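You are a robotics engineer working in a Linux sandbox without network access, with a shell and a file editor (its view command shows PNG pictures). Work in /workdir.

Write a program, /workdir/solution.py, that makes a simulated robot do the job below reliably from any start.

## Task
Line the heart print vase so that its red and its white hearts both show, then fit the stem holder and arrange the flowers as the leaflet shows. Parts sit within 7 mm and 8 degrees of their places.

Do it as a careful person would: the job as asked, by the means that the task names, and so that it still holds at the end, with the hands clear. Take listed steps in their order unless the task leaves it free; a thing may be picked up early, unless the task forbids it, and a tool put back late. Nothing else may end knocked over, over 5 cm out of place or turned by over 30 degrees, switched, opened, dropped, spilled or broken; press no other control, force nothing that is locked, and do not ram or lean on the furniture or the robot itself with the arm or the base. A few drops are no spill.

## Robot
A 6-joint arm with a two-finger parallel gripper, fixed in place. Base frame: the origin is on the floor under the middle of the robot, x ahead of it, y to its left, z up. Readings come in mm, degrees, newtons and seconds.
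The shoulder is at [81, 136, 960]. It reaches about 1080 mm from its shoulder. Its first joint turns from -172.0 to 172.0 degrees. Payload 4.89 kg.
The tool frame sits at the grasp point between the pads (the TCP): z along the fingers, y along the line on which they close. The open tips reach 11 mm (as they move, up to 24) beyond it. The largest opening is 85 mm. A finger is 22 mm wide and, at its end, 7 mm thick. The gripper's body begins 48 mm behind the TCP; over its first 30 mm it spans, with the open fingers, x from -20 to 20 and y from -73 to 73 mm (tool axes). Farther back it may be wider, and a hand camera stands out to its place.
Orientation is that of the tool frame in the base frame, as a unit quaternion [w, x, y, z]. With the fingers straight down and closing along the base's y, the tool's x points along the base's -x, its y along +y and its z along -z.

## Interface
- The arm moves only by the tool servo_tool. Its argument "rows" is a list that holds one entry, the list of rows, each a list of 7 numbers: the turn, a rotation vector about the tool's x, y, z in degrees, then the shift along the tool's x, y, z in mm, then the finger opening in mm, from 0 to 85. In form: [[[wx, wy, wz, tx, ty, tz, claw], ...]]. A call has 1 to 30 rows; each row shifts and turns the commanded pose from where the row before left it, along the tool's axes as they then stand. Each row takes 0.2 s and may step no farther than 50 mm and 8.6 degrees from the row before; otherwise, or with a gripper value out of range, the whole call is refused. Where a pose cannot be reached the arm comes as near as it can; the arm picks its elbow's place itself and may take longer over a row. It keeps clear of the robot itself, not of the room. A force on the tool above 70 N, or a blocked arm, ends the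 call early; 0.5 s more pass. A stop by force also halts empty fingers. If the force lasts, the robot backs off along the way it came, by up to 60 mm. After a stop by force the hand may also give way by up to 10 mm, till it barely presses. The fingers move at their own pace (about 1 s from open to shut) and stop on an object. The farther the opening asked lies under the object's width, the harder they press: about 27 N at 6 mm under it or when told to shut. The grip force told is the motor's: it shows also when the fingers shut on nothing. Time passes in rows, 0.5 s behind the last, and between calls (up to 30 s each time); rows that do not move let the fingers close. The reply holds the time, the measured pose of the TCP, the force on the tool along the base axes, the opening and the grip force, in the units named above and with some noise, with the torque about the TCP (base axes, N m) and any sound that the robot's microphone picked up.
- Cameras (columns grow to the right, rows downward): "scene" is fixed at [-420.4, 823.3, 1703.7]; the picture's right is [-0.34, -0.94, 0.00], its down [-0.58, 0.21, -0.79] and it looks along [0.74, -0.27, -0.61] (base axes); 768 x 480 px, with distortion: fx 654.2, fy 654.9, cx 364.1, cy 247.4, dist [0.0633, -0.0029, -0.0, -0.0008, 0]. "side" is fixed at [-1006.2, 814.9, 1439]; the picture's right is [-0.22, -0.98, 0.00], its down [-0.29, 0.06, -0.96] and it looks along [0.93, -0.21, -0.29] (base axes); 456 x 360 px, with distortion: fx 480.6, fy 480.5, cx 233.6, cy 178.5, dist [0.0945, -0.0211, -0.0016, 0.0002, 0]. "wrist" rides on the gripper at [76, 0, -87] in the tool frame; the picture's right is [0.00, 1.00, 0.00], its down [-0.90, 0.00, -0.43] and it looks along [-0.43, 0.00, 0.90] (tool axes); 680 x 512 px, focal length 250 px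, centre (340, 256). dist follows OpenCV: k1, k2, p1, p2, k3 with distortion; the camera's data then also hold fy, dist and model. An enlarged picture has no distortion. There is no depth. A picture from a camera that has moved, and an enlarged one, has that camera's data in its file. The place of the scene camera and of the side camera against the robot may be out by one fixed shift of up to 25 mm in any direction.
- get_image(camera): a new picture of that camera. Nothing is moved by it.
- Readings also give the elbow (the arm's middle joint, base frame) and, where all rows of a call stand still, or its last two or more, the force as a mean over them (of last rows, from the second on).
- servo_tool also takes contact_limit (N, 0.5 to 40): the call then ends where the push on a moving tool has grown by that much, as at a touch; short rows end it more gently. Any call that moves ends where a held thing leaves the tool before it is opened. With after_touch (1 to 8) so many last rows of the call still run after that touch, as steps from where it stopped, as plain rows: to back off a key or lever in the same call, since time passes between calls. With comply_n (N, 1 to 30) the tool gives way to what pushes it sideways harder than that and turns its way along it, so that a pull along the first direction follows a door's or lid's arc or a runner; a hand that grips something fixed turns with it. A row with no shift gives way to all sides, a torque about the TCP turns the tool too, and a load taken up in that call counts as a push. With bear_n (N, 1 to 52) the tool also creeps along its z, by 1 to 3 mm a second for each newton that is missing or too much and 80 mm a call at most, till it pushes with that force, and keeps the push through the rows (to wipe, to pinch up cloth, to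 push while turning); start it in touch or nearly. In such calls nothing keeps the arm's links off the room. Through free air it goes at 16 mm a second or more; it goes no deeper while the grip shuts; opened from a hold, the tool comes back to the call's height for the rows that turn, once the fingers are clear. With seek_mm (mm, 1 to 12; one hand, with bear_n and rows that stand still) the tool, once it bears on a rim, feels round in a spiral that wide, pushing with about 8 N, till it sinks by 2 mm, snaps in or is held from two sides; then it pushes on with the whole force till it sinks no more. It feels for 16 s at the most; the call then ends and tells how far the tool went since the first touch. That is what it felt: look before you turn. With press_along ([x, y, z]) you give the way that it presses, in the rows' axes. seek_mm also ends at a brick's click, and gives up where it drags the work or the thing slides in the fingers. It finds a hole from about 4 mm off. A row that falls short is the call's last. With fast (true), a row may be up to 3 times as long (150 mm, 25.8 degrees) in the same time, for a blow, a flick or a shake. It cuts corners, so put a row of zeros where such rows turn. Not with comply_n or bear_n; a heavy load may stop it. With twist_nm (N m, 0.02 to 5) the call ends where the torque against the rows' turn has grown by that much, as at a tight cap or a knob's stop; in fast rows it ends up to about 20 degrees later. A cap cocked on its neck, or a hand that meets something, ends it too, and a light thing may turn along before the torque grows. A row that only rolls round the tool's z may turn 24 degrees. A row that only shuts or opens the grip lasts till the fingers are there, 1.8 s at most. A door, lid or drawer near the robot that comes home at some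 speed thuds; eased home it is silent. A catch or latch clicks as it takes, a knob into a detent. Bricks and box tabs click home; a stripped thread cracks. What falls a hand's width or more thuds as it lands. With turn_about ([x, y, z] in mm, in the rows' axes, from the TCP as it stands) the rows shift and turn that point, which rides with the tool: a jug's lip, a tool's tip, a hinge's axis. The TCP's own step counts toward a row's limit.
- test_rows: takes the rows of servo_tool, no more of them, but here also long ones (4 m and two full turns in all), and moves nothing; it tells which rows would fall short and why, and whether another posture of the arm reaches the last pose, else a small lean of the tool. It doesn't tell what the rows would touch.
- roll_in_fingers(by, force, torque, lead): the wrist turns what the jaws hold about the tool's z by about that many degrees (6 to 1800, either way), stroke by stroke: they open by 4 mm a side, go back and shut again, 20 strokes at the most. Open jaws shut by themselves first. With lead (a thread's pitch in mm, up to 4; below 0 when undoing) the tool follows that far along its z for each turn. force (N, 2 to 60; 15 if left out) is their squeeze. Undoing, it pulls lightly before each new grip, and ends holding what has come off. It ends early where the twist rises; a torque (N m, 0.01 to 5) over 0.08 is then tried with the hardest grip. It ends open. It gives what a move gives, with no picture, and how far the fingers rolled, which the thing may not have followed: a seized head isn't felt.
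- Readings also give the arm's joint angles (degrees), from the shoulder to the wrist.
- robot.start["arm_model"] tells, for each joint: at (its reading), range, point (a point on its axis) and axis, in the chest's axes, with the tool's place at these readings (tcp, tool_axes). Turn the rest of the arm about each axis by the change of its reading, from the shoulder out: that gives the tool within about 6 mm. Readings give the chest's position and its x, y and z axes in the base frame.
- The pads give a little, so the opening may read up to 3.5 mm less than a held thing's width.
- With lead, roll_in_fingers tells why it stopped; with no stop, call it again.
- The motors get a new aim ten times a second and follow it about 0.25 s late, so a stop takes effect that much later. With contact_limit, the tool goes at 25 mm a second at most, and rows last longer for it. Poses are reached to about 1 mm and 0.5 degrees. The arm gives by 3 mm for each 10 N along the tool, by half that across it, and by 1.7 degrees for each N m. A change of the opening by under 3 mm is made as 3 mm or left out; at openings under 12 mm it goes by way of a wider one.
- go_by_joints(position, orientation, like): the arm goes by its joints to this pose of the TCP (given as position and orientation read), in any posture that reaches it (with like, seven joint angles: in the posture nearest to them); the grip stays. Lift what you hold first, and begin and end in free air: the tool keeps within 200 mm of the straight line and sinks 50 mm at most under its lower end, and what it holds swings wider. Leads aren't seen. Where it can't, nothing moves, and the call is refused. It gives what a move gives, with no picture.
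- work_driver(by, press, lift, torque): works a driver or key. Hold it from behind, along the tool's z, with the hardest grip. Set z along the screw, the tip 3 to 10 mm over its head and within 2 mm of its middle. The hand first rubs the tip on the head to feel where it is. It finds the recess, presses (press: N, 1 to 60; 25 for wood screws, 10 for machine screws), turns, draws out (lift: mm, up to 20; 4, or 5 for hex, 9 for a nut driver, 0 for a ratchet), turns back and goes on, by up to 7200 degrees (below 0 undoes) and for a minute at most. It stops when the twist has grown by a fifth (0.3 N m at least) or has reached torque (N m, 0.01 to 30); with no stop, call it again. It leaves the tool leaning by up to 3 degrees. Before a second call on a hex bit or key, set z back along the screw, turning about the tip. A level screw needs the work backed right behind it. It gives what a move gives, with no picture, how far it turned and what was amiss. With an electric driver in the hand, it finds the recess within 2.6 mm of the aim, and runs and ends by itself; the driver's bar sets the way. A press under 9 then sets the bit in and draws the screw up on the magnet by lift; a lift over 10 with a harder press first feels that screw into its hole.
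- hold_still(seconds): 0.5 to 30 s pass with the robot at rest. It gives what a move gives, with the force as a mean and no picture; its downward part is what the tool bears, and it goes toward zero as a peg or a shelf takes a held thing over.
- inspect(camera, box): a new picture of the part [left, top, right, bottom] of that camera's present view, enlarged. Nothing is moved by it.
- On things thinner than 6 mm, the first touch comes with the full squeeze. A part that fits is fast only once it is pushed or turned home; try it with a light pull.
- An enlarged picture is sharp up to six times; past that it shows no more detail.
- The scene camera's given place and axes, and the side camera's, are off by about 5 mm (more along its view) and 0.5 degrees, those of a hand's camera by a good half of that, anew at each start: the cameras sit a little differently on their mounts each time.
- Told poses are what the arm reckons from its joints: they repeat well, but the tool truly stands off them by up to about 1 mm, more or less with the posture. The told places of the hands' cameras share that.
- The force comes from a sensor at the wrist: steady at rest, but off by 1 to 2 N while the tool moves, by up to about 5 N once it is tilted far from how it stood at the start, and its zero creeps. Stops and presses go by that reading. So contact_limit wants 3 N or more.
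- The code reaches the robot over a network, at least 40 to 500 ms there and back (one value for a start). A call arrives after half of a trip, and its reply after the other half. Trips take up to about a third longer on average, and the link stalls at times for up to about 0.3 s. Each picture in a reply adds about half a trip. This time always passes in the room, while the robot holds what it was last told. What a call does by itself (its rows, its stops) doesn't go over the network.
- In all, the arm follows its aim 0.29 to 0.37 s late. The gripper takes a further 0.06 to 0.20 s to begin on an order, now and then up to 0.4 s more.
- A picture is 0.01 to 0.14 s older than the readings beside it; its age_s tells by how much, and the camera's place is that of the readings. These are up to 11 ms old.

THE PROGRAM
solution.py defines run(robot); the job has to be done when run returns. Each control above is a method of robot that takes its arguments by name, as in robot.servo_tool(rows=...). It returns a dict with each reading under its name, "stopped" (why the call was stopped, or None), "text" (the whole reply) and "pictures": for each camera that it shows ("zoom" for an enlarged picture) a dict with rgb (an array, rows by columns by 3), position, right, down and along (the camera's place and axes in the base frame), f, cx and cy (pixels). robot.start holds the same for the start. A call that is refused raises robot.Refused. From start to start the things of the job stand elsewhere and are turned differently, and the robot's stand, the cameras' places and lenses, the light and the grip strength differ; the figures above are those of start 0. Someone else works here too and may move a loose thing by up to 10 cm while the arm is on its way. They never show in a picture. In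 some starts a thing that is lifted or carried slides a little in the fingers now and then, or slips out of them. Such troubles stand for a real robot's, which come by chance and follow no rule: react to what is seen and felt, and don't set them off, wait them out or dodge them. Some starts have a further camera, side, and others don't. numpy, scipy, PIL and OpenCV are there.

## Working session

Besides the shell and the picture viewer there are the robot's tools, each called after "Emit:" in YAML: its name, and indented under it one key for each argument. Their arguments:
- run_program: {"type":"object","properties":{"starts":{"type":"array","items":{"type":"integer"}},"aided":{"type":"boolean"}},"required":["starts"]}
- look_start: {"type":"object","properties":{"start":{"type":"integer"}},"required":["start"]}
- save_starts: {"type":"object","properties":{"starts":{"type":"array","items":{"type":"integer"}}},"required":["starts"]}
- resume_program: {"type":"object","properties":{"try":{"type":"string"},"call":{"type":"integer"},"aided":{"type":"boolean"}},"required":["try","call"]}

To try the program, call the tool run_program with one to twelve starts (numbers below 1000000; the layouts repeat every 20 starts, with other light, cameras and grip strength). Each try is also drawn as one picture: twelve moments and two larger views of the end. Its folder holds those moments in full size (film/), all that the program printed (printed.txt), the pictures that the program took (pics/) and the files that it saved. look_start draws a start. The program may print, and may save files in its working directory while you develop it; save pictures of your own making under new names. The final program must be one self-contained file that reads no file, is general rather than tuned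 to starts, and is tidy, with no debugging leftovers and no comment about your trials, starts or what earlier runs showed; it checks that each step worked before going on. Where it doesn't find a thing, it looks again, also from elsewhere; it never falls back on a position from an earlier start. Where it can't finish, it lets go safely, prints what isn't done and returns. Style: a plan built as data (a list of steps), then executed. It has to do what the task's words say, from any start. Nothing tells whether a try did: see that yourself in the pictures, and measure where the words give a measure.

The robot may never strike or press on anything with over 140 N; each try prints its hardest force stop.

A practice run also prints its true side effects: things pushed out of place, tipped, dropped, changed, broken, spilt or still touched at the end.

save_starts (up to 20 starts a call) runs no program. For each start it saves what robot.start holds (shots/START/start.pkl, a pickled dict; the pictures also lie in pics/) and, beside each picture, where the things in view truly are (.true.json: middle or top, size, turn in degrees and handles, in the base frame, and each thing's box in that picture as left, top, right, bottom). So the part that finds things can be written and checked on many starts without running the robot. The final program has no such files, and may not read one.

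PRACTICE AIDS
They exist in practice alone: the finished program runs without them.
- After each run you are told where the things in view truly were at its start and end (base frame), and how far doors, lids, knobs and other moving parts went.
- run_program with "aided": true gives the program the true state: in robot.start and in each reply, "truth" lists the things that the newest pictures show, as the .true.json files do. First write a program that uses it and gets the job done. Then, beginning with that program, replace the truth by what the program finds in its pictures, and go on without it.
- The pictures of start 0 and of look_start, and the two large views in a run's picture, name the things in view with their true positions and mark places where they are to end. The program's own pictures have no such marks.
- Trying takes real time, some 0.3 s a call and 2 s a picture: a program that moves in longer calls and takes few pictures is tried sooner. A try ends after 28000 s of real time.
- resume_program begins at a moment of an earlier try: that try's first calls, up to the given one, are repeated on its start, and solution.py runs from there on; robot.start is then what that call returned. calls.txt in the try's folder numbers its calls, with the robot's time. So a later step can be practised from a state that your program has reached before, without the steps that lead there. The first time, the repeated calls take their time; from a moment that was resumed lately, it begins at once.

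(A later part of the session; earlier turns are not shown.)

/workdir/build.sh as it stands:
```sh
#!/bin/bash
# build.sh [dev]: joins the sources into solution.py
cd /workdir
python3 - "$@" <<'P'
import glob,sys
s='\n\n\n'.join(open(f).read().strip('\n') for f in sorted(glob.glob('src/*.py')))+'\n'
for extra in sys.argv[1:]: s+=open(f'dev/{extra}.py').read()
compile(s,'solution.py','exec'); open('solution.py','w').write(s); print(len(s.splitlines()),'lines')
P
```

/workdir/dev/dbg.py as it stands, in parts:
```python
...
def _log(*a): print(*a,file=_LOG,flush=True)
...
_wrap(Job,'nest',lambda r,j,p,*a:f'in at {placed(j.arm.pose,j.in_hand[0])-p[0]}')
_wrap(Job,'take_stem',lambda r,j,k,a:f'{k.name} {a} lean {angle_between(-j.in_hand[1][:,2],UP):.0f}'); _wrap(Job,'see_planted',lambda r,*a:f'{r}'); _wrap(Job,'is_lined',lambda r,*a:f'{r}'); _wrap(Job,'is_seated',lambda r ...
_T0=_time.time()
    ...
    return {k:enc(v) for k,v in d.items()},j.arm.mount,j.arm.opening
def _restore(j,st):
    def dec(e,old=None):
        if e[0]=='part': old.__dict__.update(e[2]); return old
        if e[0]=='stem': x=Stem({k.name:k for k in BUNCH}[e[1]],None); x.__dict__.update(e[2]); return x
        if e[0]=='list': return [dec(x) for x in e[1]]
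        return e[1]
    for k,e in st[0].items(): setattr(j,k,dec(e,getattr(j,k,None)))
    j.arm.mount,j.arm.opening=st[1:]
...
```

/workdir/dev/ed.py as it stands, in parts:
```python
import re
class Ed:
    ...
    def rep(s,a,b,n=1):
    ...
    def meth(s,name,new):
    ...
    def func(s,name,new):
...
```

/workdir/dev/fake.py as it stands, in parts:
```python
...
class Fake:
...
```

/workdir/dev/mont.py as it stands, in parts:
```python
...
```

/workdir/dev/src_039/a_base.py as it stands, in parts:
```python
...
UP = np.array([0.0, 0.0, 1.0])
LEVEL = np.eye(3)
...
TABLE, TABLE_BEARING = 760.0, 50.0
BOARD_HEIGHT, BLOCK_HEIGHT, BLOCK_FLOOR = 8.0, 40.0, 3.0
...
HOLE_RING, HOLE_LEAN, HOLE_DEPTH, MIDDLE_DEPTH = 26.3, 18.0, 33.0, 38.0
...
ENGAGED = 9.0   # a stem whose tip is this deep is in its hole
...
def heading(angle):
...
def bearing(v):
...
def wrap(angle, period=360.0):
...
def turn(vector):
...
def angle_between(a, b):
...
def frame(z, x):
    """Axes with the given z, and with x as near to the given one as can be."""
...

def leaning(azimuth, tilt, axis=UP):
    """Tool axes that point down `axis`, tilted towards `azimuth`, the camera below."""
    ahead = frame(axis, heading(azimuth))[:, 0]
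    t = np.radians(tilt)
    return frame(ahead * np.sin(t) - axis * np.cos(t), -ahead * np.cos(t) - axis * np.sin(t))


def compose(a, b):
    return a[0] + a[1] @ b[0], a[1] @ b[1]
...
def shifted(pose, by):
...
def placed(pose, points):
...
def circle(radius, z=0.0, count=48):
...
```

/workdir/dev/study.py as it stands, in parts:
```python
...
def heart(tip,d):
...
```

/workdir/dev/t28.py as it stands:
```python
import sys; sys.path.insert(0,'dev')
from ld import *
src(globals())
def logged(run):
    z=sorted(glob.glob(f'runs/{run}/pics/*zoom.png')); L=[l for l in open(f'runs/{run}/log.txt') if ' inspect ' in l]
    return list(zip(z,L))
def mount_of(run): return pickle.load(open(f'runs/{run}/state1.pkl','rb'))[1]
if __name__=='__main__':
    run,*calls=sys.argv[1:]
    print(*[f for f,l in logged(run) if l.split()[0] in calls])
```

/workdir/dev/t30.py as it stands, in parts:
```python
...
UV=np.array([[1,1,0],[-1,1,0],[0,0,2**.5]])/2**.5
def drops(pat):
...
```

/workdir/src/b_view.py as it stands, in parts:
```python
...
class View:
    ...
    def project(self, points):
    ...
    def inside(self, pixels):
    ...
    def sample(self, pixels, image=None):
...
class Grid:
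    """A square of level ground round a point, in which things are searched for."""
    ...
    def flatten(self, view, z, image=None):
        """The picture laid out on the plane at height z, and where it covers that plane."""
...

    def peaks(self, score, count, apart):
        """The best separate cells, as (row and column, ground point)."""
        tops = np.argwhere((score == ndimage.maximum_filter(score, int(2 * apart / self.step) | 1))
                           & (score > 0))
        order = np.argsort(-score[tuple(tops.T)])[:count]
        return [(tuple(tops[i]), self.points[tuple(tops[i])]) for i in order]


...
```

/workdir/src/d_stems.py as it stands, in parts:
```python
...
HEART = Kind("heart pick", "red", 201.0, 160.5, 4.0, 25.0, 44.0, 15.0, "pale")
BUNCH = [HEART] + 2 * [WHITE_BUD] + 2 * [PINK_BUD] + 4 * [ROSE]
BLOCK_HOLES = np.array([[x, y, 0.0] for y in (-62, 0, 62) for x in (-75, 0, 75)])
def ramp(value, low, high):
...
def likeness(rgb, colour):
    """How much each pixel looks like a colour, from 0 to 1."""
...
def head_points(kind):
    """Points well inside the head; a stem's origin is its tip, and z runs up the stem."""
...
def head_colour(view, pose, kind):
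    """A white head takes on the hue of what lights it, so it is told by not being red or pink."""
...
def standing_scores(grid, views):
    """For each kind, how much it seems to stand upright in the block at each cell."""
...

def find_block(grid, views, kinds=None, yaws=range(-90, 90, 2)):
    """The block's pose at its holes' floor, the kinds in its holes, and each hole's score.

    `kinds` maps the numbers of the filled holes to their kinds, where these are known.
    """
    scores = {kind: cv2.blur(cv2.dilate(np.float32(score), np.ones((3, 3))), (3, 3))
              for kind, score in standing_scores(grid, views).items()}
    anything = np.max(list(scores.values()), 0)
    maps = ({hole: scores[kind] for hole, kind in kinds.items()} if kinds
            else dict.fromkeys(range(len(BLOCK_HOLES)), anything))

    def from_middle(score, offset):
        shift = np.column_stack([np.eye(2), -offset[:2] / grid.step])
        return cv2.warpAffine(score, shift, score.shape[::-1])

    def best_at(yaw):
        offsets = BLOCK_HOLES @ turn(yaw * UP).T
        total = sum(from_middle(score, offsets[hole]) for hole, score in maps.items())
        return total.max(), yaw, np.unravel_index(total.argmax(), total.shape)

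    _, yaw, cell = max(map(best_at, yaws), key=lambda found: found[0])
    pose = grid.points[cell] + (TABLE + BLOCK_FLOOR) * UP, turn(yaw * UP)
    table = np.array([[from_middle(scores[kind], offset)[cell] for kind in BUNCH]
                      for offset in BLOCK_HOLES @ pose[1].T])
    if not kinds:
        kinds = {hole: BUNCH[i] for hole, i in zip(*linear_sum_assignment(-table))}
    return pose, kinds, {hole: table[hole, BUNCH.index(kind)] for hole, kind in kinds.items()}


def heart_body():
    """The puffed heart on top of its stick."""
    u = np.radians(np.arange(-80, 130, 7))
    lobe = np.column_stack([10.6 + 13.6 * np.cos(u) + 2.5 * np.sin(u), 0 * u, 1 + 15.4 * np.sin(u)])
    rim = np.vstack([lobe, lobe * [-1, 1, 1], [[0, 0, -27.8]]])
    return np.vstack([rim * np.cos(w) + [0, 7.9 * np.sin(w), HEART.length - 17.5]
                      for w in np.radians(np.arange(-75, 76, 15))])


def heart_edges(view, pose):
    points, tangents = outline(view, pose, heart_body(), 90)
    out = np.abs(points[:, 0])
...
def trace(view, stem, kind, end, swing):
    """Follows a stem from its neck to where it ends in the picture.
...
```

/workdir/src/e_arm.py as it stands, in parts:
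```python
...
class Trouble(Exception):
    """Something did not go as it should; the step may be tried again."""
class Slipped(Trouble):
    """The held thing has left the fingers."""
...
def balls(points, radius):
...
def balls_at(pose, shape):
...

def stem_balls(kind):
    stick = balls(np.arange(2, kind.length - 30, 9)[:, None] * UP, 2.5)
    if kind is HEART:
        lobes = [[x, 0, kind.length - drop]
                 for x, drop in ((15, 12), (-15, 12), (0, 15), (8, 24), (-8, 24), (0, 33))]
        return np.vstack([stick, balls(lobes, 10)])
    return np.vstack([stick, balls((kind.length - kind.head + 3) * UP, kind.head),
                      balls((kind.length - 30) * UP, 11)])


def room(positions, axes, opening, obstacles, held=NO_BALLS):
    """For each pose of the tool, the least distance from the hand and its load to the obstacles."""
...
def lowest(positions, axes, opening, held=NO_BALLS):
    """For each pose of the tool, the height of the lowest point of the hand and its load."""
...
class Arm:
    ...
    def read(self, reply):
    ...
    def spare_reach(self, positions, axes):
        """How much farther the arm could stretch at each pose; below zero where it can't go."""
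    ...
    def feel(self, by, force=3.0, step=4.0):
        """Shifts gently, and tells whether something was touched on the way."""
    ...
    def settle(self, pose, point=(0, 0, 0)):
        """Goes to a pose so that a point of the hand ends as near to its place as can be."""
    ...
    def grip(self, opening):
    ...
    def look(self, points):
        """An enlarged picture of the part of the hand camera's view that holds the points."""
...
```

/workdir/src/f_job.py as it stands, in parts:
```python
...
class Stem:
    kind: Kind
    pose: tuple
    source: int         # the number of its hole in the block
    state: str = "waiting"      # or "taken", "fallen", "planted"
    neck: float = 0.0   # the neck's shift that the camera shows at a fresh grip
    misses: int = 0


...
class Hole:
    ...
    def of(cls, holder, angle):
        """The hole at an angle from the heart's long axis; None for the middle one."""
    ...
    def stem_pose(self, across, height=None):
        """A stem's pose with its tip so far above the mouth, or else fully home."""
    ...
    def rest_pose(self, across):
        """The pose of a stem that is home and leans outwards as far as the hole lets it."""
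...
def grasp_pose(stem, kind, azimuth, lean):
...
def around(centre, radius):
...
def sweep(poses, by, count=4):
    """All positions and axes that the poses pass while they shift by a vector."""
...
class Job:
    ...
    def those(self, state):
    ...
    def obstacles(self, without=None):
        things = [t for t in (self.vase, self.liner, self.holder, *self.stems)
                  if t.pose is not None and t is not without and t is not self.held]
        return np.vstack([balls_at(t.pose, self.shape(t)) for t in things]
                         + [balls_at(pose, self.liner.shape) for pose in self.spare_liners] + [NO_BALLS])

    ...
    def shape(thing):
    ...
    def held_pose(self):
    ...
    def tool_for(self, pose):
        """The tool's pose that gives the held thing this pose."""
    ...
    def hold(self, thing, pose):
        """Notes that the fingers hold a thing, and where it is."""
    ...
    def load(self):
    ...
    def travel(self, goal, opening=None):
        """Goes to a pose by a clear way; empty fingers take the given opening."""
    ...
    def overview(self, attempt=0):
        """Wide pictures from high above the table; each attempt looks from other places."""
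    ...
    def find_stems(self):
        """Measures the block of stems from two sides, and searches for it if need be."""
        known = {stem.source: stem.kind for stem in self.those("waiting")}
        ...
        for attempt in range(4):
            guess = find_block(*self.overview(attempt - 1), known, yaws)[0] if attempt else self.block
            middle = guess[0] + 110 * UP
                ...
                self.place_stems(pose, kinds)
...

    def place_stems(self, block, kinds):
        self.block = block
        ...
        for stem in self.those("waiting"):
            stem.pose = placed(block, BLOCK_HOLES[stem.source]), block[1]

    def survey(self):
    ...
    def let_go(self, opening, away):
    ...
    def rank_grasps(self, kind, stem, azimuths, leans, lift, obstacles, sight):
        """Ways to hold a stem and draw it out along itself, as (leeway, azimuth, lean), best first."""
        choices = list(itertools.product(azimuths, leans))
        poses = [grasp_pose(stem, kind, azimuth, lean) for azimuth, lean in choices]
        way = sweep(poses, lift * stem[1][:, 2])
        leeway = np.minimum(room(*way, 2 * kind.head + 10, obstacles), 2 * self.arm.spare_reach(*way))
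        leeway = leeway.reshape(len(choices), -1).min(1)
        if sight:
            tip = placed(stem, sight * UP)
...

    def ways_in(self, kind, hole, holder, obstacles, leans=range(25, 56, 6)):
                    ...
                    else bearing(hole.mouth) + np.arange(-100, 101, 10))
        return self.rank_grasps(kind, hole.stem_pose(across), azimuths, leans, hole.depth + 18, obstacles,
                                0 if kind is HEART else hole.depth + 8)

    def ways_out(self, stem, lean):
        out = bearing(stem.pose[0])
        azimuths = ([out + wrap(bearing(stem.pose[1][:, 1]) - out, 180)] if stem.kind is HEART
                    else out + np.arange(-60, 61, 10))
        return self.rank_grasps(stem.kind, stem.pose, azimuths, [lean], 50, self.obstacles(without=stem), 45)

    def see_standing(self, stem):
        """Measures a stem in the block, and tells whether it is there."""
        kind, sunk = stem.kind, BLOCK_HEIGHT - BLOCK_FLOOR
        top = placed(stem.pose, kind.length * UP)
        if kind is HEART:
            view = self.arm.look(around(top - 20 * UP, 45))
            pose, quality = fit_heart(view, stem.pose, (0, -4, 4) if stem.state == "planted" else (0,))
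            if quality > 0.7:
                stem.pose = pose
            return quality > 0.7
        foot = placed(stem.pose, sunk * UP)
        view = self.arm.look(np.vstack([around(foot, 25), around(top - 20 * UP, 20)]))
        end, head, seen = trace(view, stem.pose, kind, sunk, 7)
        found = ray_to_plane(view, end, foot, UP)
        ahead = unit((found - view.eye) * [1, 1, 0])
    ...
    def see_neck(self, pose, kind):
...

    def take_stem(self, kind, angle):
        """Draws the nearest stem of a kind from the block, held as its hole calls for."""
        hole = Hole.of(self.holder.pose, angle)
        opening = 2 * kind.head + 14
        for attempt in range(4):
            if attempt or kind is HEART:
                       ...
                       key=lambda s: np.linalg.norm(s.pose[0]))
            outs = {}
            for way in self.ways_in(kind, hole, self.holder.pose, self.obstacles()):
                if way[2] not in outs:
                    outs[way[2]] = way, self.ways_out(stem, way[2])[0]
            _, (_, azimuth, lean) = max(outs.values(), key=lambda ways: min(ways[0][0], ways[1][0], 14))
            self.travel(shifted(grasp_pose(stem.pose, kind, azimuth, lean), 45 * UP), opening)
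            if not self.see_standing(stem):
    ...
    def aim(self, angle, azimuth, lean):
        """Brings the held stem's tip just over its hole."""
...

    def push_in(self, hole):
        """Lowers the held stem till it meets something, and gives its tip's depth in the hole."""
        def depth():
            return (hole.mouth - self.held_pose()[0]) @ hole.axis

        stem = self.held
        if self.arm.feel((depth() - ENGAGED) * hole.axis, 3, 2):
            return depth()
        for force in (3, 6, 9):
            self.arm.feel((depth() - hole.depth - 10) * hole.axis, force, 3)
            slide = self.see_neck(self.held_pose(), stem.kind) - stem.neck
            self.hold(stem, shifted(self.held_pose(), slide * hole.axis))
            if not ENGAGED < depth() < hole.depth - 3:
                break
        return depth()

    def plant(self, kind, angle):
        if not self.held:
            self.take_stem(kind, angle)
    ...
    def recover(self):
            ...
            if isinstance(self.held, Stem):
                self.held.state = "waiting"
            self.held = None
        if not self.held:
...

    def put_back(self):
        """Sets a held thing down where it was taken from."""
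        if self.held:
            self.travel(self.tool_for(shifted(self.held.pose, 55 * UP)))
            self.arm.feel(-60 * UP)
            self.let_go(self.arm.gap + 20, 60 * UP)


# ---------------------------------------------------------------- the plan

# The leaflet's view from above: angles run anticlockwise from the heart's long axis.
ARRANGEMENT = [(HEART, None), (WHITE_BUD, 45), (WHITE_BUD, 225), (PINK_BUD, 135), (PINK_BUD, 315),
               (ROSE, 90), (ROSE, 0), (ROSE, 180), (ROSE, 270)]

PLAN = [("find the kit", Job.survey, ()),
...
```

View /workdir/v/a.png

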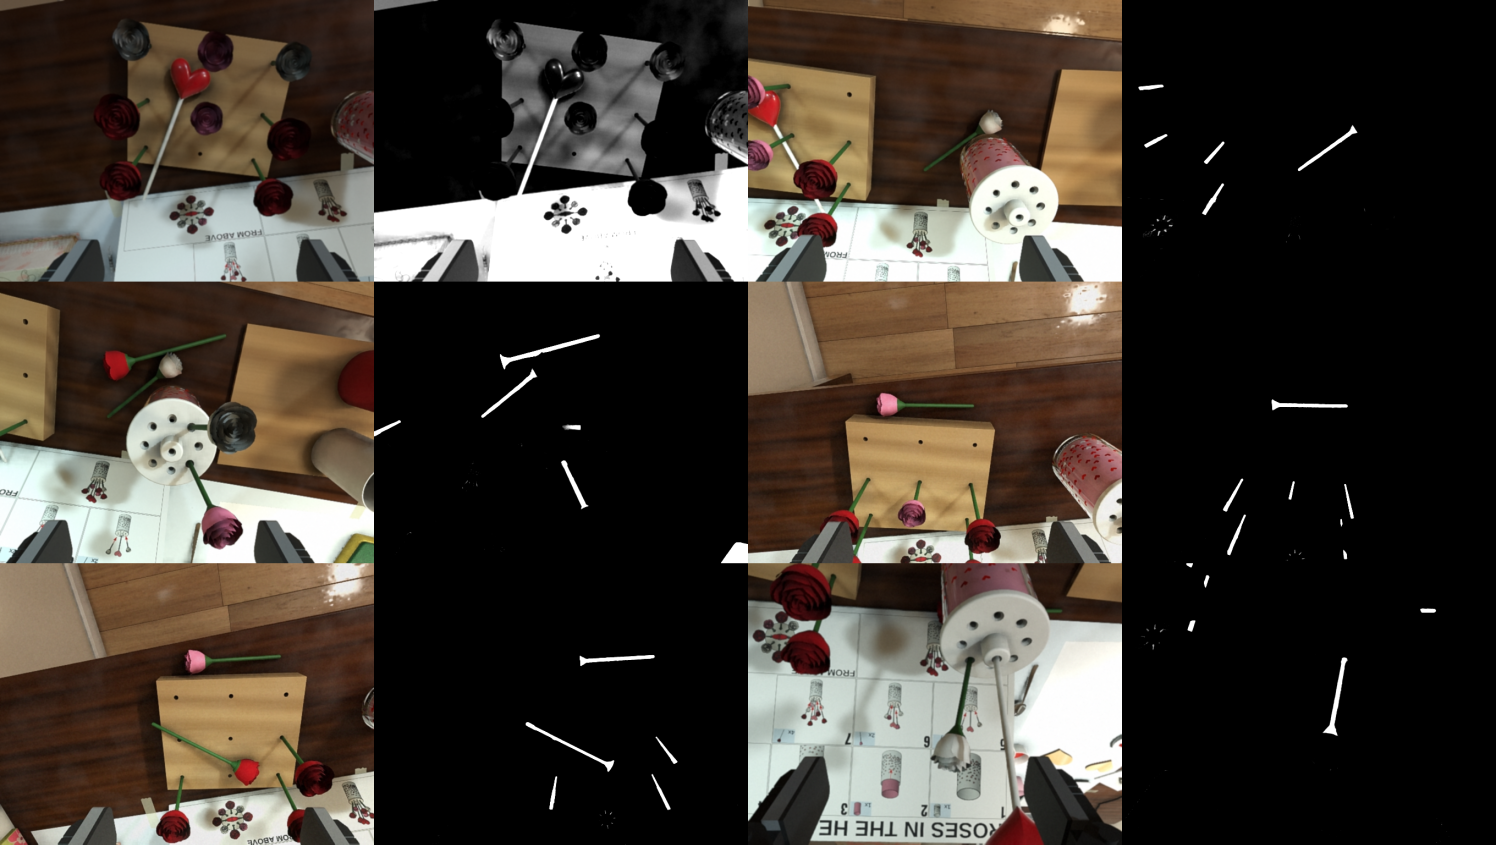

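```bash
cd /workdir && cat > dev/e5.py <<'P'
import sys; sys.path.insert(0,'dev')
from ed import Ed
b=Ed('b_view')
b.rep('''    def peaks(self''','''    def read_at(self, score, offset):
        """For each cell, the score at an offset from it."""
        shift = np.column_stack([np.eye(2), -offset[:2] / self.step])
        return cv2.warpAffine(np.float32(score), shift, score.shape[::-1])

    def best_pattern(self, scores, offsets, yaws):
        """The yaw and the cell at which the scores, each read at its offset, add up to most."""
        def best_at(yaw):
            total = sum(map(self.read_at, scores, offsets @ turn(yaw * UP).T))
            return total.max(), yaw, np.unravel_index(total.argmax(), total.shape)

        return max(map(best_at, yaws), key=lambda found: found[0])[1:]

    def peaks(self''')
d=Ed('d_stems')
d.func('find_block','''
def find_block(grid, views, kinds=None, yaws=range(-90, 90, 2)):
    """The block's pose at its holes' floor, the kinds in its holes, and each hole's score.

    `kinds` maps the numbers of the filled holes to their kinds, where these are known.
    """
    scores = {kind: cv2.blur(cv2.dilate(np.float32(score), np.ones((3, 3))), (3, 3))
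              for kind, score in standing_scores(grid, views).items()}
    anything = np.max(list(scores.values()), 0)
    maps = ({hole: scores[kind] for hole, kind in kinds.items()} if kinds
            else dict.fromkeys(range(len(BLOCK_HOLES)), anything))
    yaw, cell = grid.best_pattern(list(maps.values()), BLOCK_HOLES[list(maps)], yaws)
    pose = grid.points[cell] + (TABLE + BLOCK_FLOOR) * UP, turn(yaw * UP)
    table = np.array([[grid.read_at(scores[kind], offset)[cell] for kind in BUNCH]
                      for offset in BLOCK_HOLES @ pose[1].T])
    if not kinds:
        kinds = {hole: BUNCH[i] for hole, i in zip(*linear_sum_assignment(-table))}
    return pose, kinds, {hole: table[hole, BUNCH.index(kind)] for hole, kind in kinds.items()}


def stick_image(view, kind):
    """How much each pixel looks like a thin stem of this kind."""
    image = likeness(view.rgb, kind.stem_colour)
    return ramp(cv2.morphologyEx(image, cv2.MORPH_TOPHAT, np.ones((21, 21))), 0.1, 0.4)


def presence(views, pose, kind, sunk=0.0):
    """How much a stem seems to be at a pose, from 0 to 1, in the better half of the views."""
    stick = placed(pose, np.arange(sunk + 3, kind.neck, 4)[:, None] * UP)
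    shares = []
    for view in views:
        image = cv2.dilate(stick_image(view, kind), np.ones((5, 5)))
        head = view.sample(view.project(placed(pose, head_points(kind))))
        shares.append(np.mean(view.sample(view.project(stick), image) * view.inside(view.project(stick)))
                      * min(1.0, 0.3 + likeness(head, kind.colour).mean()))
    return np.mean(sorted(shares)[len(views) // 2:])


def find_lying(grid, views, kind, ground):
    """The likeliest pose of a stem that lies on level ground."""
    axes = frame(np.array([1, 0, 0.04 if kind is HEART else 0.1]), LEVEL[1])
    stations = np.arange(-15, kind.length - 6, 6)
    marks = (ground + 2) * UP + stations[:, None] * axes[:, 2]
    sticks = [stick_image(view, kind) for view in views]
    heads = [likeness(view.rgb, kind.colour) - stick for view, stick in zip(views, sticks)]
    gaps = [-stick for stick in sticks]
    scores = []
    for station, mark in zip(stations, marks):
        images = gaps if station < 0 else sticks if station < kind.neck else heads
        scores.append(sum(np.multiply(*grid.flatten(view, mark[2], image))
                          for view, image in zip(views, images)))
    yaw, cell = grid.best_pattern(scores, marks, np.arange(0, 360, 1.5))
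    return grid.points[cell] + (ground + 2) * UP, turn(yaw * UP) @ axes
''')
P
python3 dev/e5.py; cat > dev/t39.py <<'P'
import sys; sys.path.insert(0,'dev')
from t30 import *
out={}
for d in drops('038'):
    t=time.process_time(); k=d['kind']; g=Grid(d['at'][0],330,2.0)
    ps=[find_lying(g,d['views'],k,z) for z in (TABLE,TABLE+BLOCK_HEIGHT)]
    sc=[presence(d['views'],p,k) for p in ps]; p=ps[np.argmax(sc)]; mid=placed(p,k.length/2*UP); T=d['new'][0]
    err=p[1].T@(mid-T['centre']); out[d['name']]=p,max(sc),np.linalg.norm(err)
    print(d['name'],k.name[:5],f"z{T['centre'][2]:.0f} tilt {T['tilt']:.0f} dist {np.linalg.norm((T['centre']-d['at'][0])[:2]):.0f}: {sc[0]:.2f} {sc[1]:.2f}",err,f'{time.process_time()-t:.0f}s')
pickle.dump(out,open('/tmp/lying.pkl','wb'))
P
python3 dev/t39.py
```

```text
1.0 heart z805 tilt 87 dist 57: 0.22 0.82 [ 2.  1. -4.] 11s
1.1 white z9 tilt 84 dist 122: 0.60 0.38 [109. 746. 178.] 7s
1.2 pink  z68 tilt 180 dist 535: 0.32 0.24 [ 86. 626. 786.] 7s
1.3 red r z771 tilt 84 dist 20: 0.21 0.21 [ 118.   56. -165.] 9s
1.4 red r z797 tilt 104 dist 65: 0.99 1.00 [-3. 13.  2.] 9s
1.5 red r z788 tilt 97 dist 324: 0.57 0.29 [-23. -14. -35.] 9s
2.0 heart z805 tilt 87 dist 29: 0.61 0.71 [-1.  1. -1.] 10s
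2.1 white z769 tilt 84 dist 46: 1.00 0.90 [-0. -0. -1.] 7s
2.2 pink  z9 tilt 84 dist 375: 0.30 0.26 [-509.  751.  122.] 7s
2.3 red r z771 tilt 84 dist 120: 1.00 0.89 [-0. -1.  1.] 9s
2.4 red r z771 tilt 84 dist 51: 0.99 0.63 [-1. -1.  1.] 9s
2.5 red r z884 tilt 180 dist 151: 1.00 0.91 [  54.  -93. -212.] 9s
4.0 white z9 tilt 84 dist 1133: 0.75 0.68 [ -89.  619. 1449.] 7s
4.1 white z9 tilt 84 dist 456: 0.53 0.54 [ 12. 738. 658.] 7s
4.2 pink  z769 tilt 84 dist 47: 1.00 0.76 [-1. -0. -1.] 7s
4.3 red r z810 tilt 84 dist 34: 0.32 1.00 [0. 0. 1.] 9s
4.4 red r z771 tilt 84 dist 35: 1.00 0.99 [ 0. -1. -1.] 9s
4.5 red r z40 tilt 107 dist 507: 1.00 0.72 [-399.  764. -303.] 9s
5.0 heart z812 tilt 92 dist 58: 0.58 0.92 [-0. -6. -5.] 11s
5.1 white z814 tilt 135 dist 91: 0.45 0.48 [  3. -11.  57.] 7s
5.2 pink  z799 tilt 115 dist 104: 0.48 0.34 [ 21. -29. -13.] 7s
5.3 red r z826 tilt 134 dist 155: 0.69 0.62 [-10. -54. -20.] 9s
5.4 red r z765 tilt 80 dist 306: 0.95 0.73 [ 102.   40. -348.] 9s
5.5 red r z11 tilt 84 dist 151: 0.93 0.73 [-68. 757.  60.] 9s
6.0 heart z976 tilt 19 dist 18: 0.56 0.34 [-244. -211.   24.] 11s
6.1 white z769 tilt 84 dist 23: 0.98 0.39 [-2. -0. -1.] 7s
6.2 pink  z9 tilt 84 dist 532: 0.29 0.32 [343. 740. 637.] 7s
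6.3 pink  z9 tilt 84 dist 144: 0.29 0.21 [-162.  765.  -16.] 7s
7.0 white z9 tilt 84 dist 420: 0.29 0.51 [383. 786. 176.] 7s
7.1 pink  z9 tilt 84 dist 308: 0.20 0.34 [ 10. 791. 127.] 7s
7.2 pink  z9 tilt 84 dist 850: 0.22 0.24 [434. 712. 913.] 7s
7.3 red r z771 tilt 84 dist 131: 0.42 0.20 [-1. -0. -5.] 9s
7.4 red r z771 tilt 84 dist 178: 1.00 0.88 [-0. -1.  1.] 9s
7.5 red r z771 tilt 84 dist 33: 1.00 0.89 [-116.   -1.    6.] 9s
7.6 red r z11 tilt 84 dist 33: 1.00 0.78 [-133.  760.   32.] 9s
```

```bash
cd /workdir && cat dev/fake.py | head -40; grep -h "> see_planted" runs/03[3-9]*/log.txt runs/04*/log.txt | grep -v "planted 0" | sed "s/np.float64//g" | tr -d "()',"  | awk '{c=$3; s=int($4*10); n=($5<-4||$5>4)?"far":"ok"; a[c" "s" "n]++} END{for(k in a) print k, a[k]}' | sort | tr '\n' ';'; echo; grep -h "feel<push_in" runs/03[3-9]*/log.txt runs/04*/log.txt | awk '$4>9 && !/stopped/' | wc -l
```

```text
import sys; sys.path.insert(0,'dev')
from ld import *
src(globals(),'src/*.py')
class Fake:
    def __init__(s,n=0): s.start=pickle.load(open(f'shots/{n}/start.pkl','rb'))
    def get_image(s,camera): return s.start
pink 9 ok 72;red 0 far 5;red 0 ok 12;red 4 far 1;red 5 far 1;red 5 ok 1;red 8 far 1;red 9 far 28;red 9 ok 89;white 9 ok 73;
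1
```

```bash
cd /workdir && f=$(grep -l "feel<push_in" runs/03[3-9]*/log.txt runs/04*/log.txt); for x in $f; do n=$(awk '/feel<push_in/ && $4>9 && !/stopped/{print NR}' $x); for k in $n; do echo $x; sed -n "$((k-2)),$((k+9))p" $x | cut -c1-200; done; done; python3 dev/mont.py /tmp/m.png 4 0.5 $(for s in 76 78 79 81; do python3 dev/t28.py 040_start$s $(sed -n '/=== step 9/,/=== step 10/p' runs/040_start$s/log.txt | grep "look<aim\|look<see_planted" | awk '{print $1}' | tail -2); done)
```

```text
runs/033_start57/log.txt
112  156.9 settle<aim<plant                   1 [ 469.5  656.5 1132.1] F [-0.3  0.3  0. ] g 49.6 17.5  
113  159.3 feel<push_in<plant                 8 [ 469.3  656.4 1117.2] F [-0.1  0.1  0.4] g 49.6 18.1  
114  162.7 feel<push_in<plant                 13 [ 469.6  656.8 1079.7] F [-0.1  0.3  0.3] g 49.6 17.2  
115        look<see_neck<push_in              inspect [291, 232, 404, 317]
       > neck_shift -2.2 
       > push_in depth 47.4 
116  164.6 grip<let_go<plant                  3 [ 469.6  656.9 1079.7] F [-0.4 -0.1  0.7] g 60.0 0.0  
117  166.2 let_go<plant                       4 [ 469.4  656.8 1123.9] F [-0.1 -0.1 -0.1] g 60.0 0.0  
118        look<see_planted<plant             inspect [234, 120, 464, 293]
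       > see_planted 0 
=== step 4 square_heart [] after call 118 wall 216s cpu 14s
       > route [ 470.  656. 1134.] 
```

View /tmp/m.png

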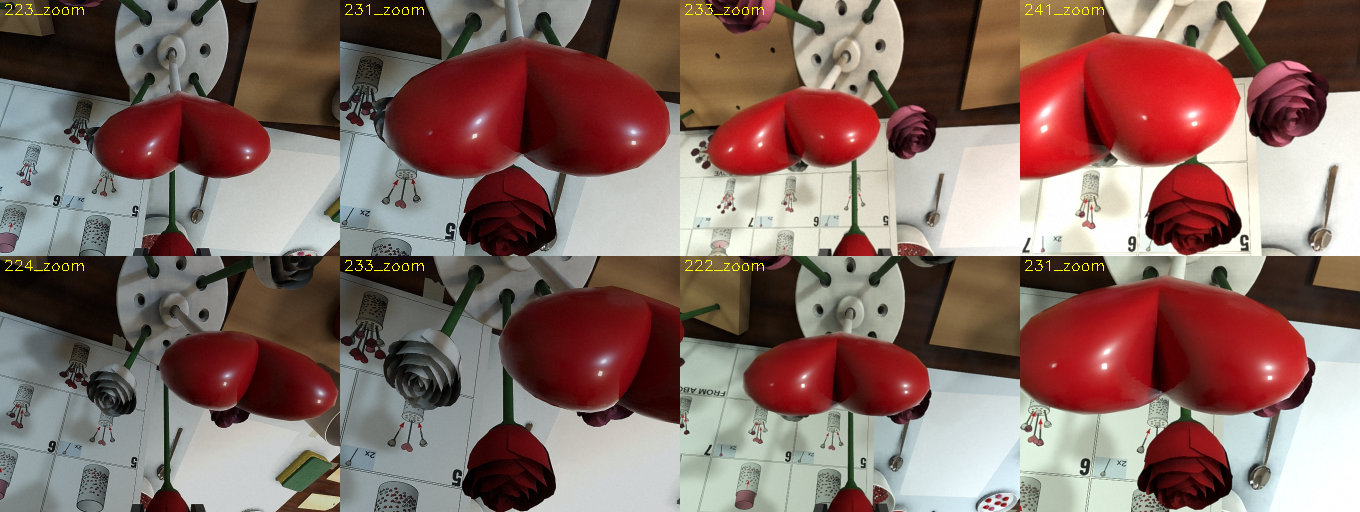

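```bash
cd /workdir && cp -r src dev/src_040 && cat > dev/e5.py <<'P'
import sys; sys.path.insert(0,'dev')
from ed import Ed
a=Ed('a_base')
a.func('leaning','''
def leaning(azimuth, tilt, axis=UP):
    """Tool axes that point down `axis`, tilted towards `azimuth`, the camera below."""
    ahead = heading(azimuth)
    ahead = ahead - (axis + UP) * (axis @ ahead) / (1 + axis[2])
    t = np.radians(tilt)
    return frame(ahead * np.sin(t) - axis * np.cos(t), -ahead * np.cos(t) - axis * np.sin(t))
''')
d=Ed('d_stems')
d.func('presence','''
def presence(views, pose, kind, sunk):
    """How much a stem seems to be at a pose, from 0 to 1; the worst view does not count."""
    stick = placed(pose, np.arange(sunk + 3, kind.neck, 4)[:, None] * UP)
    shares = []
    for view in views:
        image = cv2.dilate(stick_image(view, kind), np.ones((3, 3)))
        head = view.sample(view.project(placed(pose, head_points(kind))))
        shares.append(np.mean(view.sample(view.project(stick), image) * view.inside(view.project(stick)))
                      * min(1.0, 0.3 + likeness(head, kind.colour).mean()))
    return np.mean(sorted(shares)[1:])
''')
e=Ed('e_arm')
e.rep('''def stem_balls(kind):''','''def block_balls():
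    """The block's top, about the middle of its holes' floor."""
    x, y = np.meshgrid(np.linspace(-91, 91, 13), np.linspace(-78, 78, 11))
    return balls(np.stack([x, y, np.full(x.shape, BLOCK_HEIGHT - BLOCK_FLOOR - 12)], -1), 12)


def stem_balls(kind):''')
f=Ed('f_job')
f.rep('''# or "taken", "fallen", "planted"''','''# or "taken", "lost", "lying", "planted"''')
f.rep('''        things = [t for t in (self.vase, self.liner, self.holder, *self.stems)
                  if t.pose is not None and t is not without and t is not self.held]
''','''        unplaced = [without, self.held, *self.those("lost")]
        things = [t for t in (self.vase, self.liner, self.holder, *self.stems)
                  if t.pose is not None and t not in unplaced]
''')
f.rep('''        """Ways to hold a stem and draw it out along itself, as (leeway, azimuth, lean), best first."""
''','''        """Ways to hold a stem and move it by `lift`, as (leeway, azimuth, lean), best first."""
''')
f.rep('''        way = sweep(poses, lift * stem[1][:, 2])
        leeway = np.minimum(room(*way, 2 * kind.head + 10, obstacles), 2 * self.arm.spare_reach(*way))
        leeway = leeway.reshape(len(choices), -1).min(1)
''','''        way, opening = sweep(poses, lift), 2 * kind.head + 10
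        leeway = np.min([room(*way, opening, obstacles), 2 * self.arm.spare_reach(*way),
                         lowest(*way, opening) - stem[0][2] + 14], 0).reshape(len(choices), -1).min(1)
''')
f.rep('''        return self.rank_grasps(kind, hole.stem_pose(across), azimuths, leans, hole.depth + 18, obstacles,
                                0 if kind is HEART else hole.depth + 8)
''','''        return self.rank_grasps(kind, hole.stem_pose(across), azimuths, leans, (hole.depth + 18) * hole.axis,
                                obstacles, 0 if kind is HEART else hole.depth + 8)
''')
f.meth('ways_out','''
    def ways_out(self, stem, lean):
        out, obstacles, sight = bearing(stem.pose[0]), self.obstacles(without=stem), 45
        if stem.state == "lying":
            azimuths = bearing(stem.pose[1][:, 2]) + np.array([0] if stem.kind is HEART else [0, -20, 20])
            obstacles, sight = np.vstack([obstacles, balls_at(self.block, block_balls())]), 0
        elif stem.kind is HEART:
            azimuths = [out + wrap(bearing(stem.pose[1][:, 1]) - out, 180)]
        else:
            azimuths = out + np.arange(-60, 61, 10)
        return self.rank_grasps(stem.kind, stem.pose, azimuths, [lean], 50 * UP, obstacles, sight)

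    def best_grasp(self, stem, hole):
        """The way to hold a stem that leaves most room, both where it is and at its hole."""
        pairs = {}
        for way in self.ways_in(stem.kind, hole, self.holder.pose, self.obstacles()):
            if way[2] not in pairs:
                pairs[way[2]] = way, self.ways_out(stem, way[2])[0]
        return max(pairs.values(), key=lambda pair: min(pair[0][0], pair[1][0], 14))[1]
''')
f.rep('''            outs = {}
            for way in self.ways_in(kind, hole, self.holder.pose, self.obstacles()):
                if way[2] not in outs:
                    outs[way[2]] = way, self.ways_out(stem, way[2])[0]
            _, (_, azimuth, lean) = max(outs.values(), key=lambda ways: min(ways[0][0], ways[1][0], 14))
''','''            _, azimuth, lean = self.best_grasp(stem, hole)
''')
P
python3 dev/e5.py; cat > dev/t40.py <<'P'
import sys; sys.path.insert(0,'dev')
from t30 import *
import fake
np.set_printoptions(precision=0,suppress=True)
found=pickle.load(open('/tmp/lying.pkl','rb'))
exec(open('dev/dbg.py').read().split('def _restore')[1].split('_RESUME')[0].join(['def _restore','']))
for d in drops('038'):
    p,_,err=found[d['name']]; k=d['kind']; s=presence(d['views'],p,k,0)
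    o=p[0]+np.array([0,0,BLOCK_HEIGHT if p[0][2]<780 else -BLOCK_HEIGHT]),p[1]
    j=Job(fake.Fake(int(d['name'].split('.')[0]))); _restore(j,d['state'])
    stem=[x for x in j.stems if x.state=='fallen' and x.kind is k][0]
    blk=presence(d['views'],(placed(j.block,BLOCK_HOLES[stem.source]),j.block[1]),k,37)
    st=[presence(d['views'],x.pose,x.kind,37) for x in j.those('waiting')]; pl=[presence(d['views'],x.pose,x.kind,33) for x in j.those('planted')]
    txt=f"{d['name']} {k.name[:5]} err {err:.0f} lying {s:.2f} src {blk:.2f} wait {min(st+[1]):.2f} planted {' '.join(f'{x:.2f}' for x in pl)}"
    if err<10:
        stem.state,stem.pose='lying',p
        txt+=f" tipdir {wrap(bearing(-p[1][:,2])-bearing(p[0])):.0f} head {UV@placed(p,k.length*UP)} "+str([f'{l}:{j.ways_out(stem,l)[0][0]:.0f}' for l in (31,43,55,61)])
    print(txt.replace("'",''))
P
python3 dev/t40.py
```

```text
Traceback (most recent call last):
  File "/workdir/dev/t40.py", line 10, in <module>
    j=Job(fake.Fake(int(d['name'].split('.')[0]))); _restore(j,d['state'])
                                                    ~~~~~~~~^^^^^^^^^^^^^^
  File "<string>", line 7, in _restore
  File "<string>", line 5, in dec
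  File "<string>", line 4, in dec
TypeError: Stem.__init__() missing 1 required positional argument: 'source'
```

```bash
cd /workdir && sed -i 's/x=Stem({k.name:k for k in BUNCH}\[e\[1\]\],None);/x=Stem({k.name:k for k in BUNCH}[e[1]],None,0);/' dev/dbg.py && python3 dev/t40.py
```

```text
1.0 heart err 4 lying 0.74 src 0.06 wait 0.38 planted  tipdir -18 head [ 765. -118.  810.] [31:-200, 43:-200, 55:-29, 61:-33]
1.1 white err 774 lying 0.40 src 0.00 wait 0.64 planted 
1.2 pink  err 1009 lying 0.20 src 0.00 wait 0.73 planted 0.50 0.35
1.3 red r err 211 lying 0.16 src 0.00 wait 0.30 planted 0.83 0.90
1.4 red r err 14 lying 0.84 src 0.02 wait 0.87 planted 0.30 0.07 0.05
1.5 red r err 44 lying 0.39 src 0.02 wait 1.00 planted 0.85 0.51 0.94
2.0 heart err 2 lying 0.66 src 0.11 wait 0.50 planted  tipdir 25 head [ 765. -145.  810.] [31:-27, 43:-32, 55:-30, 61:-32]
2.1 white err 1 lying 0.99 src 0.00 wait 0.31 planted  tipdir -51 head [776. 161. 775.] [31:-11, 43:-12, 55:-12, 61:-12]
2.2 pink  err 916 lying 0.30 src 0.00 wait 0.83 planted 0.00 0.01
2.3 red r err 1 lying 1.00 src 0.00 wait 0.31 planted 0.92 0.82 tipdir 98 head [797.  57. 779.] [31:-30, 43:-7, 55:1, 61:6]
2.4 red r err 1 lying 0.96 src 0.01 wait 0.89 planted 0.11 0.53 0.47 tipdir -19 head [774.  41. 779.] [31:-10, 43:4, 55:6, 61:8]
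2.5 red r err 238 lying 1.00 src 0.00 wait 1.00 planted 0.73 0.85 0.96
4.0 white err 1578 lying 0.48 src 0.00 wait 0.62 planted 0.05
4.1 white err 989 lying 0.43 src 0.00 wait 0.71 planted 0.11
4.2 pink  err 2 lying 1.00 src 0.05 wait 0.65 planted 0.04 tipdir 83 head [ 693. -159.  775.] [31:-12, 43:-11, 55:-10, 61:-10]
4.3 red r err 1 lying 1.00 src 0.01 wait 0.83 planted 0.14 0.02 tipdir -111 head [867. -86. 819.] [31:-27, 43:-33, 55:-28, 61:-26]
4.4 red r err 1 lying 0.99 src 0.00 wait 0.64 planted 0.87 0.11 tipdir -51 head [741. 131. 779.] [31:-9, 43:-10, 55:-11, 61:-13]
4.5 red r err 914 lying 0.99 src 0.00 wait 1.00 planted 0.89 0.06 0.66
5.0 heart err 8 lying 0.83 src 0.10 wait 0.49 planted  tipdir 21 head [ 782. -183.  810.] [31:-20, 43:-29, 55:-30, 61:-31]
5.1 white err 58 lying 0.38 src 0.00 wait 0.60 planted 
5.2 pink  err 38 lying 0.32 src 0.00 wait 0.75 planted 0.41 0.44
5.3 red r err 58 lying 0.48 src 0.00 wait 0.23 planted 0.88 0.83
5.4 red r err 365 lying 0.76 src 0.01 wait 0.89 planted 0.54 0.84 0.83
5.5 red r err 763 lying 0.71 src 0.01 wait 1.00 planted 0.73 0.67 0.92
6.0 heart err 324 lying 0.39 src 0.12 wait 0.10 planted 
6.1 white err 2 lying 0.94 src 0.00 wait 0.68 planted  tipdir -40 head [763.  74. 775.] [31:5, 43:6, 55:3, 61:3]
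6.2 pink  err 1035 lying 0.23 src 0.00 wait 0.63 planted 0.90
6.3 pink  err 782 lying 0.28 src 0.00 wait 0.71 planted 0.65
7.0 white err 892 lying 0.38 src 0.00 wait 0.74 planted 0.62 0.00
7.1 pink  err 801 lying 0.25 src 0.00 wait 0.57 planted 0.87 0.00
7.2 pink  err 1236 lying 0.17 src 0.00 wait 0.45 planted 0.66 0.00
7.3 red r err 5 lying 0.29 src 0.00 wait 0.00 planted 0.93 0.15 tipdir 75 head [926.  76. 779.] [31:-28, 43:-28, 55:-24, 61:-21]
7.4 red r err 1 lying 0.99 src 0.00 wait 0.38 planted 0.96 0.02 tipdir 71 head [685.  33. 779.] [31:4, 43:5, 55:6, 61:7]
7.5 red r err 116 lying 1.00 src 0.00 wait 0.88 planted 0.97 0.03
7.6 red r err 772 lying 1.00 src 0.00 wait 1.00 planted 0.97 0.02
```

```bash
cd /workdir && cat > dev/e5.py <<'P'
import sys; sys.path.insert(0,'dev')
from ed import Ed
f=Ed('f_job')
f.rep('''    def place_stems(self, block, kinds):''','''    def find_lost(self, stem, hole):
        """Searches for a stem that has left the fingers: in its old hole, its new one, or lying flat."""
        kind, middle = stem.kind, np.append(stem.pose[0][:2], TABLE + 60)
        in_holes = [("waiting", self.in_block(stem), BLOCK_HEIGHT - BLOCK_FLOOR, 0.35),
                    ("planted", hole.rest_pose(self.holder.pose[1][:, 0]), hole.depth, 0.35)]
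        for attempt in range(3):
            grid, views = self.overview(attempt - 1) if attempt else (Grid(middle, 330, 2.0), [
                self.view(middle, 230, side, tilt, 380) for side, tilt in ((-35, 15), (0, 0), (35, 15), (0, 35))])
            lying = (("lying", find_lying(grid, views, kind, z), 0, 0.62) for z in (TABLE, TABLE + BLOCK_HEIGHT))
            for places in (in_holes, lying):
                surplus, state, pose = max(((presence(views, pose, kind, sunk) - needed, state, pose)
                                            for state, pose, sunk, needed in places), key=lambda found: found[0])
                if surplus > 0:
                    stem.state, stem.pose = state, pose
                    return
        raise Trouble(f"the {kind.name} that fell was not found")

    def in_block(self, stem):
        return placed(self.block, BLOCK_HOLES[stem.source]), self.block[1]

    def place_stems(self, block, kinds):''')
f.rep('''            stem.pose = placed(block, BLOCK_HOLES[stem.source]), block[1]
''','''            stem.pose = self.in_block(stem)
''')
f.rep('''    def take_stem(self, kind, angle):
        """Draws the nearest stem of a kind from the block, held as its hole calls for."""
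        hole = Hole.of(self.holder.pose, angle)
        opening = 2 * kind.head + 14
''','''    def take_lying(self, stem, hole):
        """Takes a fallen stem by its head, if the hand has room there."""
        kind = stem.kind
        leeway, azimuth, lean = self.best_grasp(stem, hole)
        if leeway < 0:
            return
        above = shifted(grasp_pose(stem.pose, kind, azimuth, lean), 70 * UP)
        self.travel(above, 2 * kind.head + 10)
        self.arm.settle(above)
        stem.state = "lost"
        if self.arm.feel(-70 * UP, 3, 3):
            self.arm.shift(2.5 * UP)
        self.arm.grip(kind.squeeze)
        if not self.arm.squeezing:
            raise Trouble(f"the fallen {kind.name} is not between the fingers")
        stem.state, self.sure = "taken", False
        self.hold(stem, stem.pose)
        self.arm.shift(70 * UP, step=8)

    def take_stem(self, kind, hole):
        """Takes a fallen stem of a kind or else draws the nearest from the block, as its hole calls for."""
        for stem in self.those("lying"):
            self.take_lying(stem, hole)
        if self.held:
            return
        if not any(stem.kind is kind for stem in self.those("waiting")):
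            raise Trouble(f"the fallen {kind.name} lies where the hand has no room")
        opening = 2 * kind.head + 14
''')
f.meth('push_in','''
    def push_in(self, hole):
        """Lowers the held stem till it meets something, and gives its tip's depth in the hole."""
        def depth():
            return (hole.mouth - self.held_pose()[0]) @ hole.axis

        stem = self.held
        if self.arm.feel((depth() - ENGAGED) * hole.axis, 3, 2):
            return depth()
        for force in (3, 6, 9):
            self.arm.feel((depth() - hole.depth - 10) * hole.axis, force, 3)
            if force > 3 or abs(depth() - hole.depth) > 3:
                slide = self.see_neck(self.held_pose(), stem.kind) - stem.neck
                self.hold(stem, shifted(self.held_pose(), slide * hole.axis))
            if not ENGAGED < depth() < hole.depth - 3:
                break
        return depth()
''')
f.meth('insert','') if 'def insert' in f.s else None
f.meth('plant','''
    def insert(self, angle):
        """Brings the held stem home in its hole and lets go of it."""
        stem, kind = self.held, self.held.kind
        for _ in range(6):
            hole = Hole.of(self.holder.pose, angle)
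            _, azimuth, lean = self.ways_in(kind, hole, self.holder.pose, self.obstacles(),
                                            [angle_between(-self.in_hand[1][:, 2], UP)])[0]
            self.aim(angle, azimuth, lean)
            hole = Hole.of(self.holder.pose, angle)
            depth = self.push_in(hole)
            if ENGAGED + 1 < depth < hole.depth + 7:
                self.let_go(2 * kind.head + 10, 45 * hole.axis)
                stem.pose, stem.state = hole.rest_pose(self.holder.pose[1][:, 0]), "planted"
                return
            stem.misses += 1
            if stem.misses > 1 and abs(depth) < 8:      # the touch shows where the tip is
                stem.neck -= depth
            self.arm.shift((depth + 14) * hole.axis, step=10)
        raise Trouble(f"the {kind.name} does not go into its hole")

    def plant(self, kind, angle):
        hole = Hole.of(self.holder.pose, angle)
        for stem in self.those("lost"):
            self.find_lost(stem, hole)
            if stem.state == "planted":
                return
        if not self.held:
            self.take_stem(kind, hole)
        stem = self.held
        self.insert(angle)
        if not self.is_planted(stem):
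            stem.state = "lost"
            raise Trouble(f"the {kind.name} is not seen in its hole")
''')
f.meth('see_planted','''
    def is_planted(self, stem):
        """Looks whether a stem stands in its hole; red heads tell by themselves, others need the stem."""
        kind = stem.kind
        view = self.arm.look(np.vstack([around(placed(stem.pose, (kind.length - 20) * UP), 30),
                                        around(placed(stem.pose, HOLE_DEPTH * UP), 20)]))
        return (head_colour(view, stem.pose, kind) == kind.colour
                and (kind.colour == "red" or trace(view, stem.pose, kind, HOLE_DEPTH, 4)[2] > 0.7))
''')
f.rep('''                self.held.state = "waiting"
''','''                self.held.state, self.held.pose = "lost", self.held_pose()
''')
f.meth('put_back','''
    def put_back(self):
        """Sets a held thing down where it was taken from; a stem feels for its hole."""
        if not self.held:
            return
        home = self.held.pose
        for aside in (0 * UP, *circle(2.5, 0, 6), *circle(5, 0, 10)):
            self.travel(self.tool_for(shifted(home, aside + 50 * UP)))
            self.arm.feel(-56 * UP)
            if self.held_pose()[0][2] < home[0][2] + 15:
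                break
            self.arm.shift(15 * UP)
        self.let_go(self.arm.gap + 14, 60 * UP)
''')
P
python3 dev/e5.py; sed -i "s/_wrap(Job,'take_stem',lambda r,j,k,a:f'{k.name} {a} lean/_wrap(Job,'take_stem',lambda r,j,k,a:f'{k.name} lean/; s/_wrap(Job,'see_planted'/_wrap(_G,'presence',lambda r,v,p,*a:f'{r:.2f} {p[0]} {p[1][:,2]}'); _wrap(Job,'best_grasp',lambda r,*a:f'{np.array(r)}'); _wrap(Job,'is_planted'/" dev/dbg.py; ./build.sh dbg; grep -n "def recover" -A14 src/f_job.py
```

```text
1779 lines
736:    def recover(self):
737-        """Finds out whether the fingers still hold their load, and backs off."""
738-        self.arm.grip(self.arm.opening)
739-        if self.held and not self.arm.squeezing:
740-            if isinstance(self.held, Stem):
741-                self.held.state, self.held.pose = "lost", self.held_pose()
742-            self.held = None
743-        if not self.held:
744-            self.arm.grip(self.arm.opening + 20)
745-        self.arm.feel(40 * UP, 6, 5)
746-
747-    def put_back(self):
748-        """Sets a held thing down where it was taken from; a stem feels for its hole."""
749-        if not self.held:
750-            return
```

```bash
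cd /workdir && cat > dev/e5.py <<'P'
import sys; sys.path.insert(0,'dev')
from ed import Ed
f=Ed('f_job')
f.rep('''                self.let_go(2 * kind.head + 10, 45 * hole.axis)
                stem.pose, stem.state = hole.rest_pose(self.holder.pose[1][:, 0]), "planted"
                return
''','''                stem.state = "lost"     # till it has been seen in its hole
                self.let_go(2 * kind.head + 10, 45 * hole.axis)
                stem.pose = hole.rest_pose(self.holder.pose[1][:, 0])
                return
''')
f.rep('''            stem.state = "lost"
            raise Trouble(f"the {kind.name} is not seen in its hole")
''','''            raise Trouble(f"the {kind.name} is not seen in its hole")
        stem.state = "planted"
''')
f.rep('''        for _ in range(4):
            azimuth = wanted''','''        for _ in range(4):
            heart.state = "planted"
            azimuth = wanted''')
P
python3 dev/e5.py; cat > dev/x6.py <<'P'

# slip experiment: opens the fingers at chosen moments and lets the program recover
_rnd=np.random.default_rng(int(_time.time()))
_insert=Job.insert; _DONE=[]
def _drop(j):
    j.arm.opening,old=j.arm.gap+10,j.arm.opening; j.arm.grip(j.arm.opening); j.robot.hold_still(seconds=1); j.arm.opening=old
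    raise Slipped('test slip')
def _xinsert(j,angle):
    stem=j.held; kind=stem.kind
    if stem in _DONE or _rnd.random()>0.55: return _insert(j,angle)
    _DONE.append(stem); mode=_rnd.choice(['block','hole','lie','lie','lie'] if kind is not HEART else ['block','hole']); print('TEST',mode,kind.name,angle); _log('TEST',mode)
    lean=angle_between(-j.in_hand[1][:,2],UP)
    if mode=='block':
        j.arm.settle(j.tool_for(shifted(stem.pose,45*UP)),j.in_hand[0]); j.arm.feel(-20*UP); _drop(j)
    hole=Hole.of(j.holder.pose,angle)
    if mode=='hole':
        _,az,lean=j.ways_in(kind,hole,j.holder.pose,j.obstacles(),[lean])[0]; j.aim(angle,az,lean)
        if j.arm.feel(-14*hole.axis,3,2): j.arm.shift(14*hole.axis); return _insert(j,angle)
        _drop(j)
    out=heading(bearing(j.vase.pose[0])); left=np.cross(UP,out); obs=np.vstack([j.obstacles(),balls_at(j.block,block_balls())])
    for _ in range(400):
        head=j.vase.pose[0]*[1,1,0]-_rnd.uniform(85,140)*out+_rnd.uniform(-60,50)*left; yaw=_rnd.uniform(0,360)
        axes=frame(heading(yaw)+.2*UP,heading(yaw+90)); tip=head+(TABLE+6)*UP-kind.length*axes[:,2]*[1,1,0]
        tool=leaning(yaw,lean,axes[:,2]); pose=tip-tool@j.in_hand[0],tool; way=sweep([pose],70*UP)
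        if room(*way,2*kind.head+10,obs,j.load()).min()>10 and j.arm.spare_reach(*way).min()>10 and lowest(*way,40).min()>TABLE+4 and (tip-j.vase.pose[0])@left<60:
            j.travel(shifted(pose,70*UP)); j.arm.feel(-70*UP); _log('LAID',tip,yaw); _drop(j)
    return _insert(j,angle)
Job.insert=_xinsert
P
./build.sh dbg x6
```

```text
1809 lines
```

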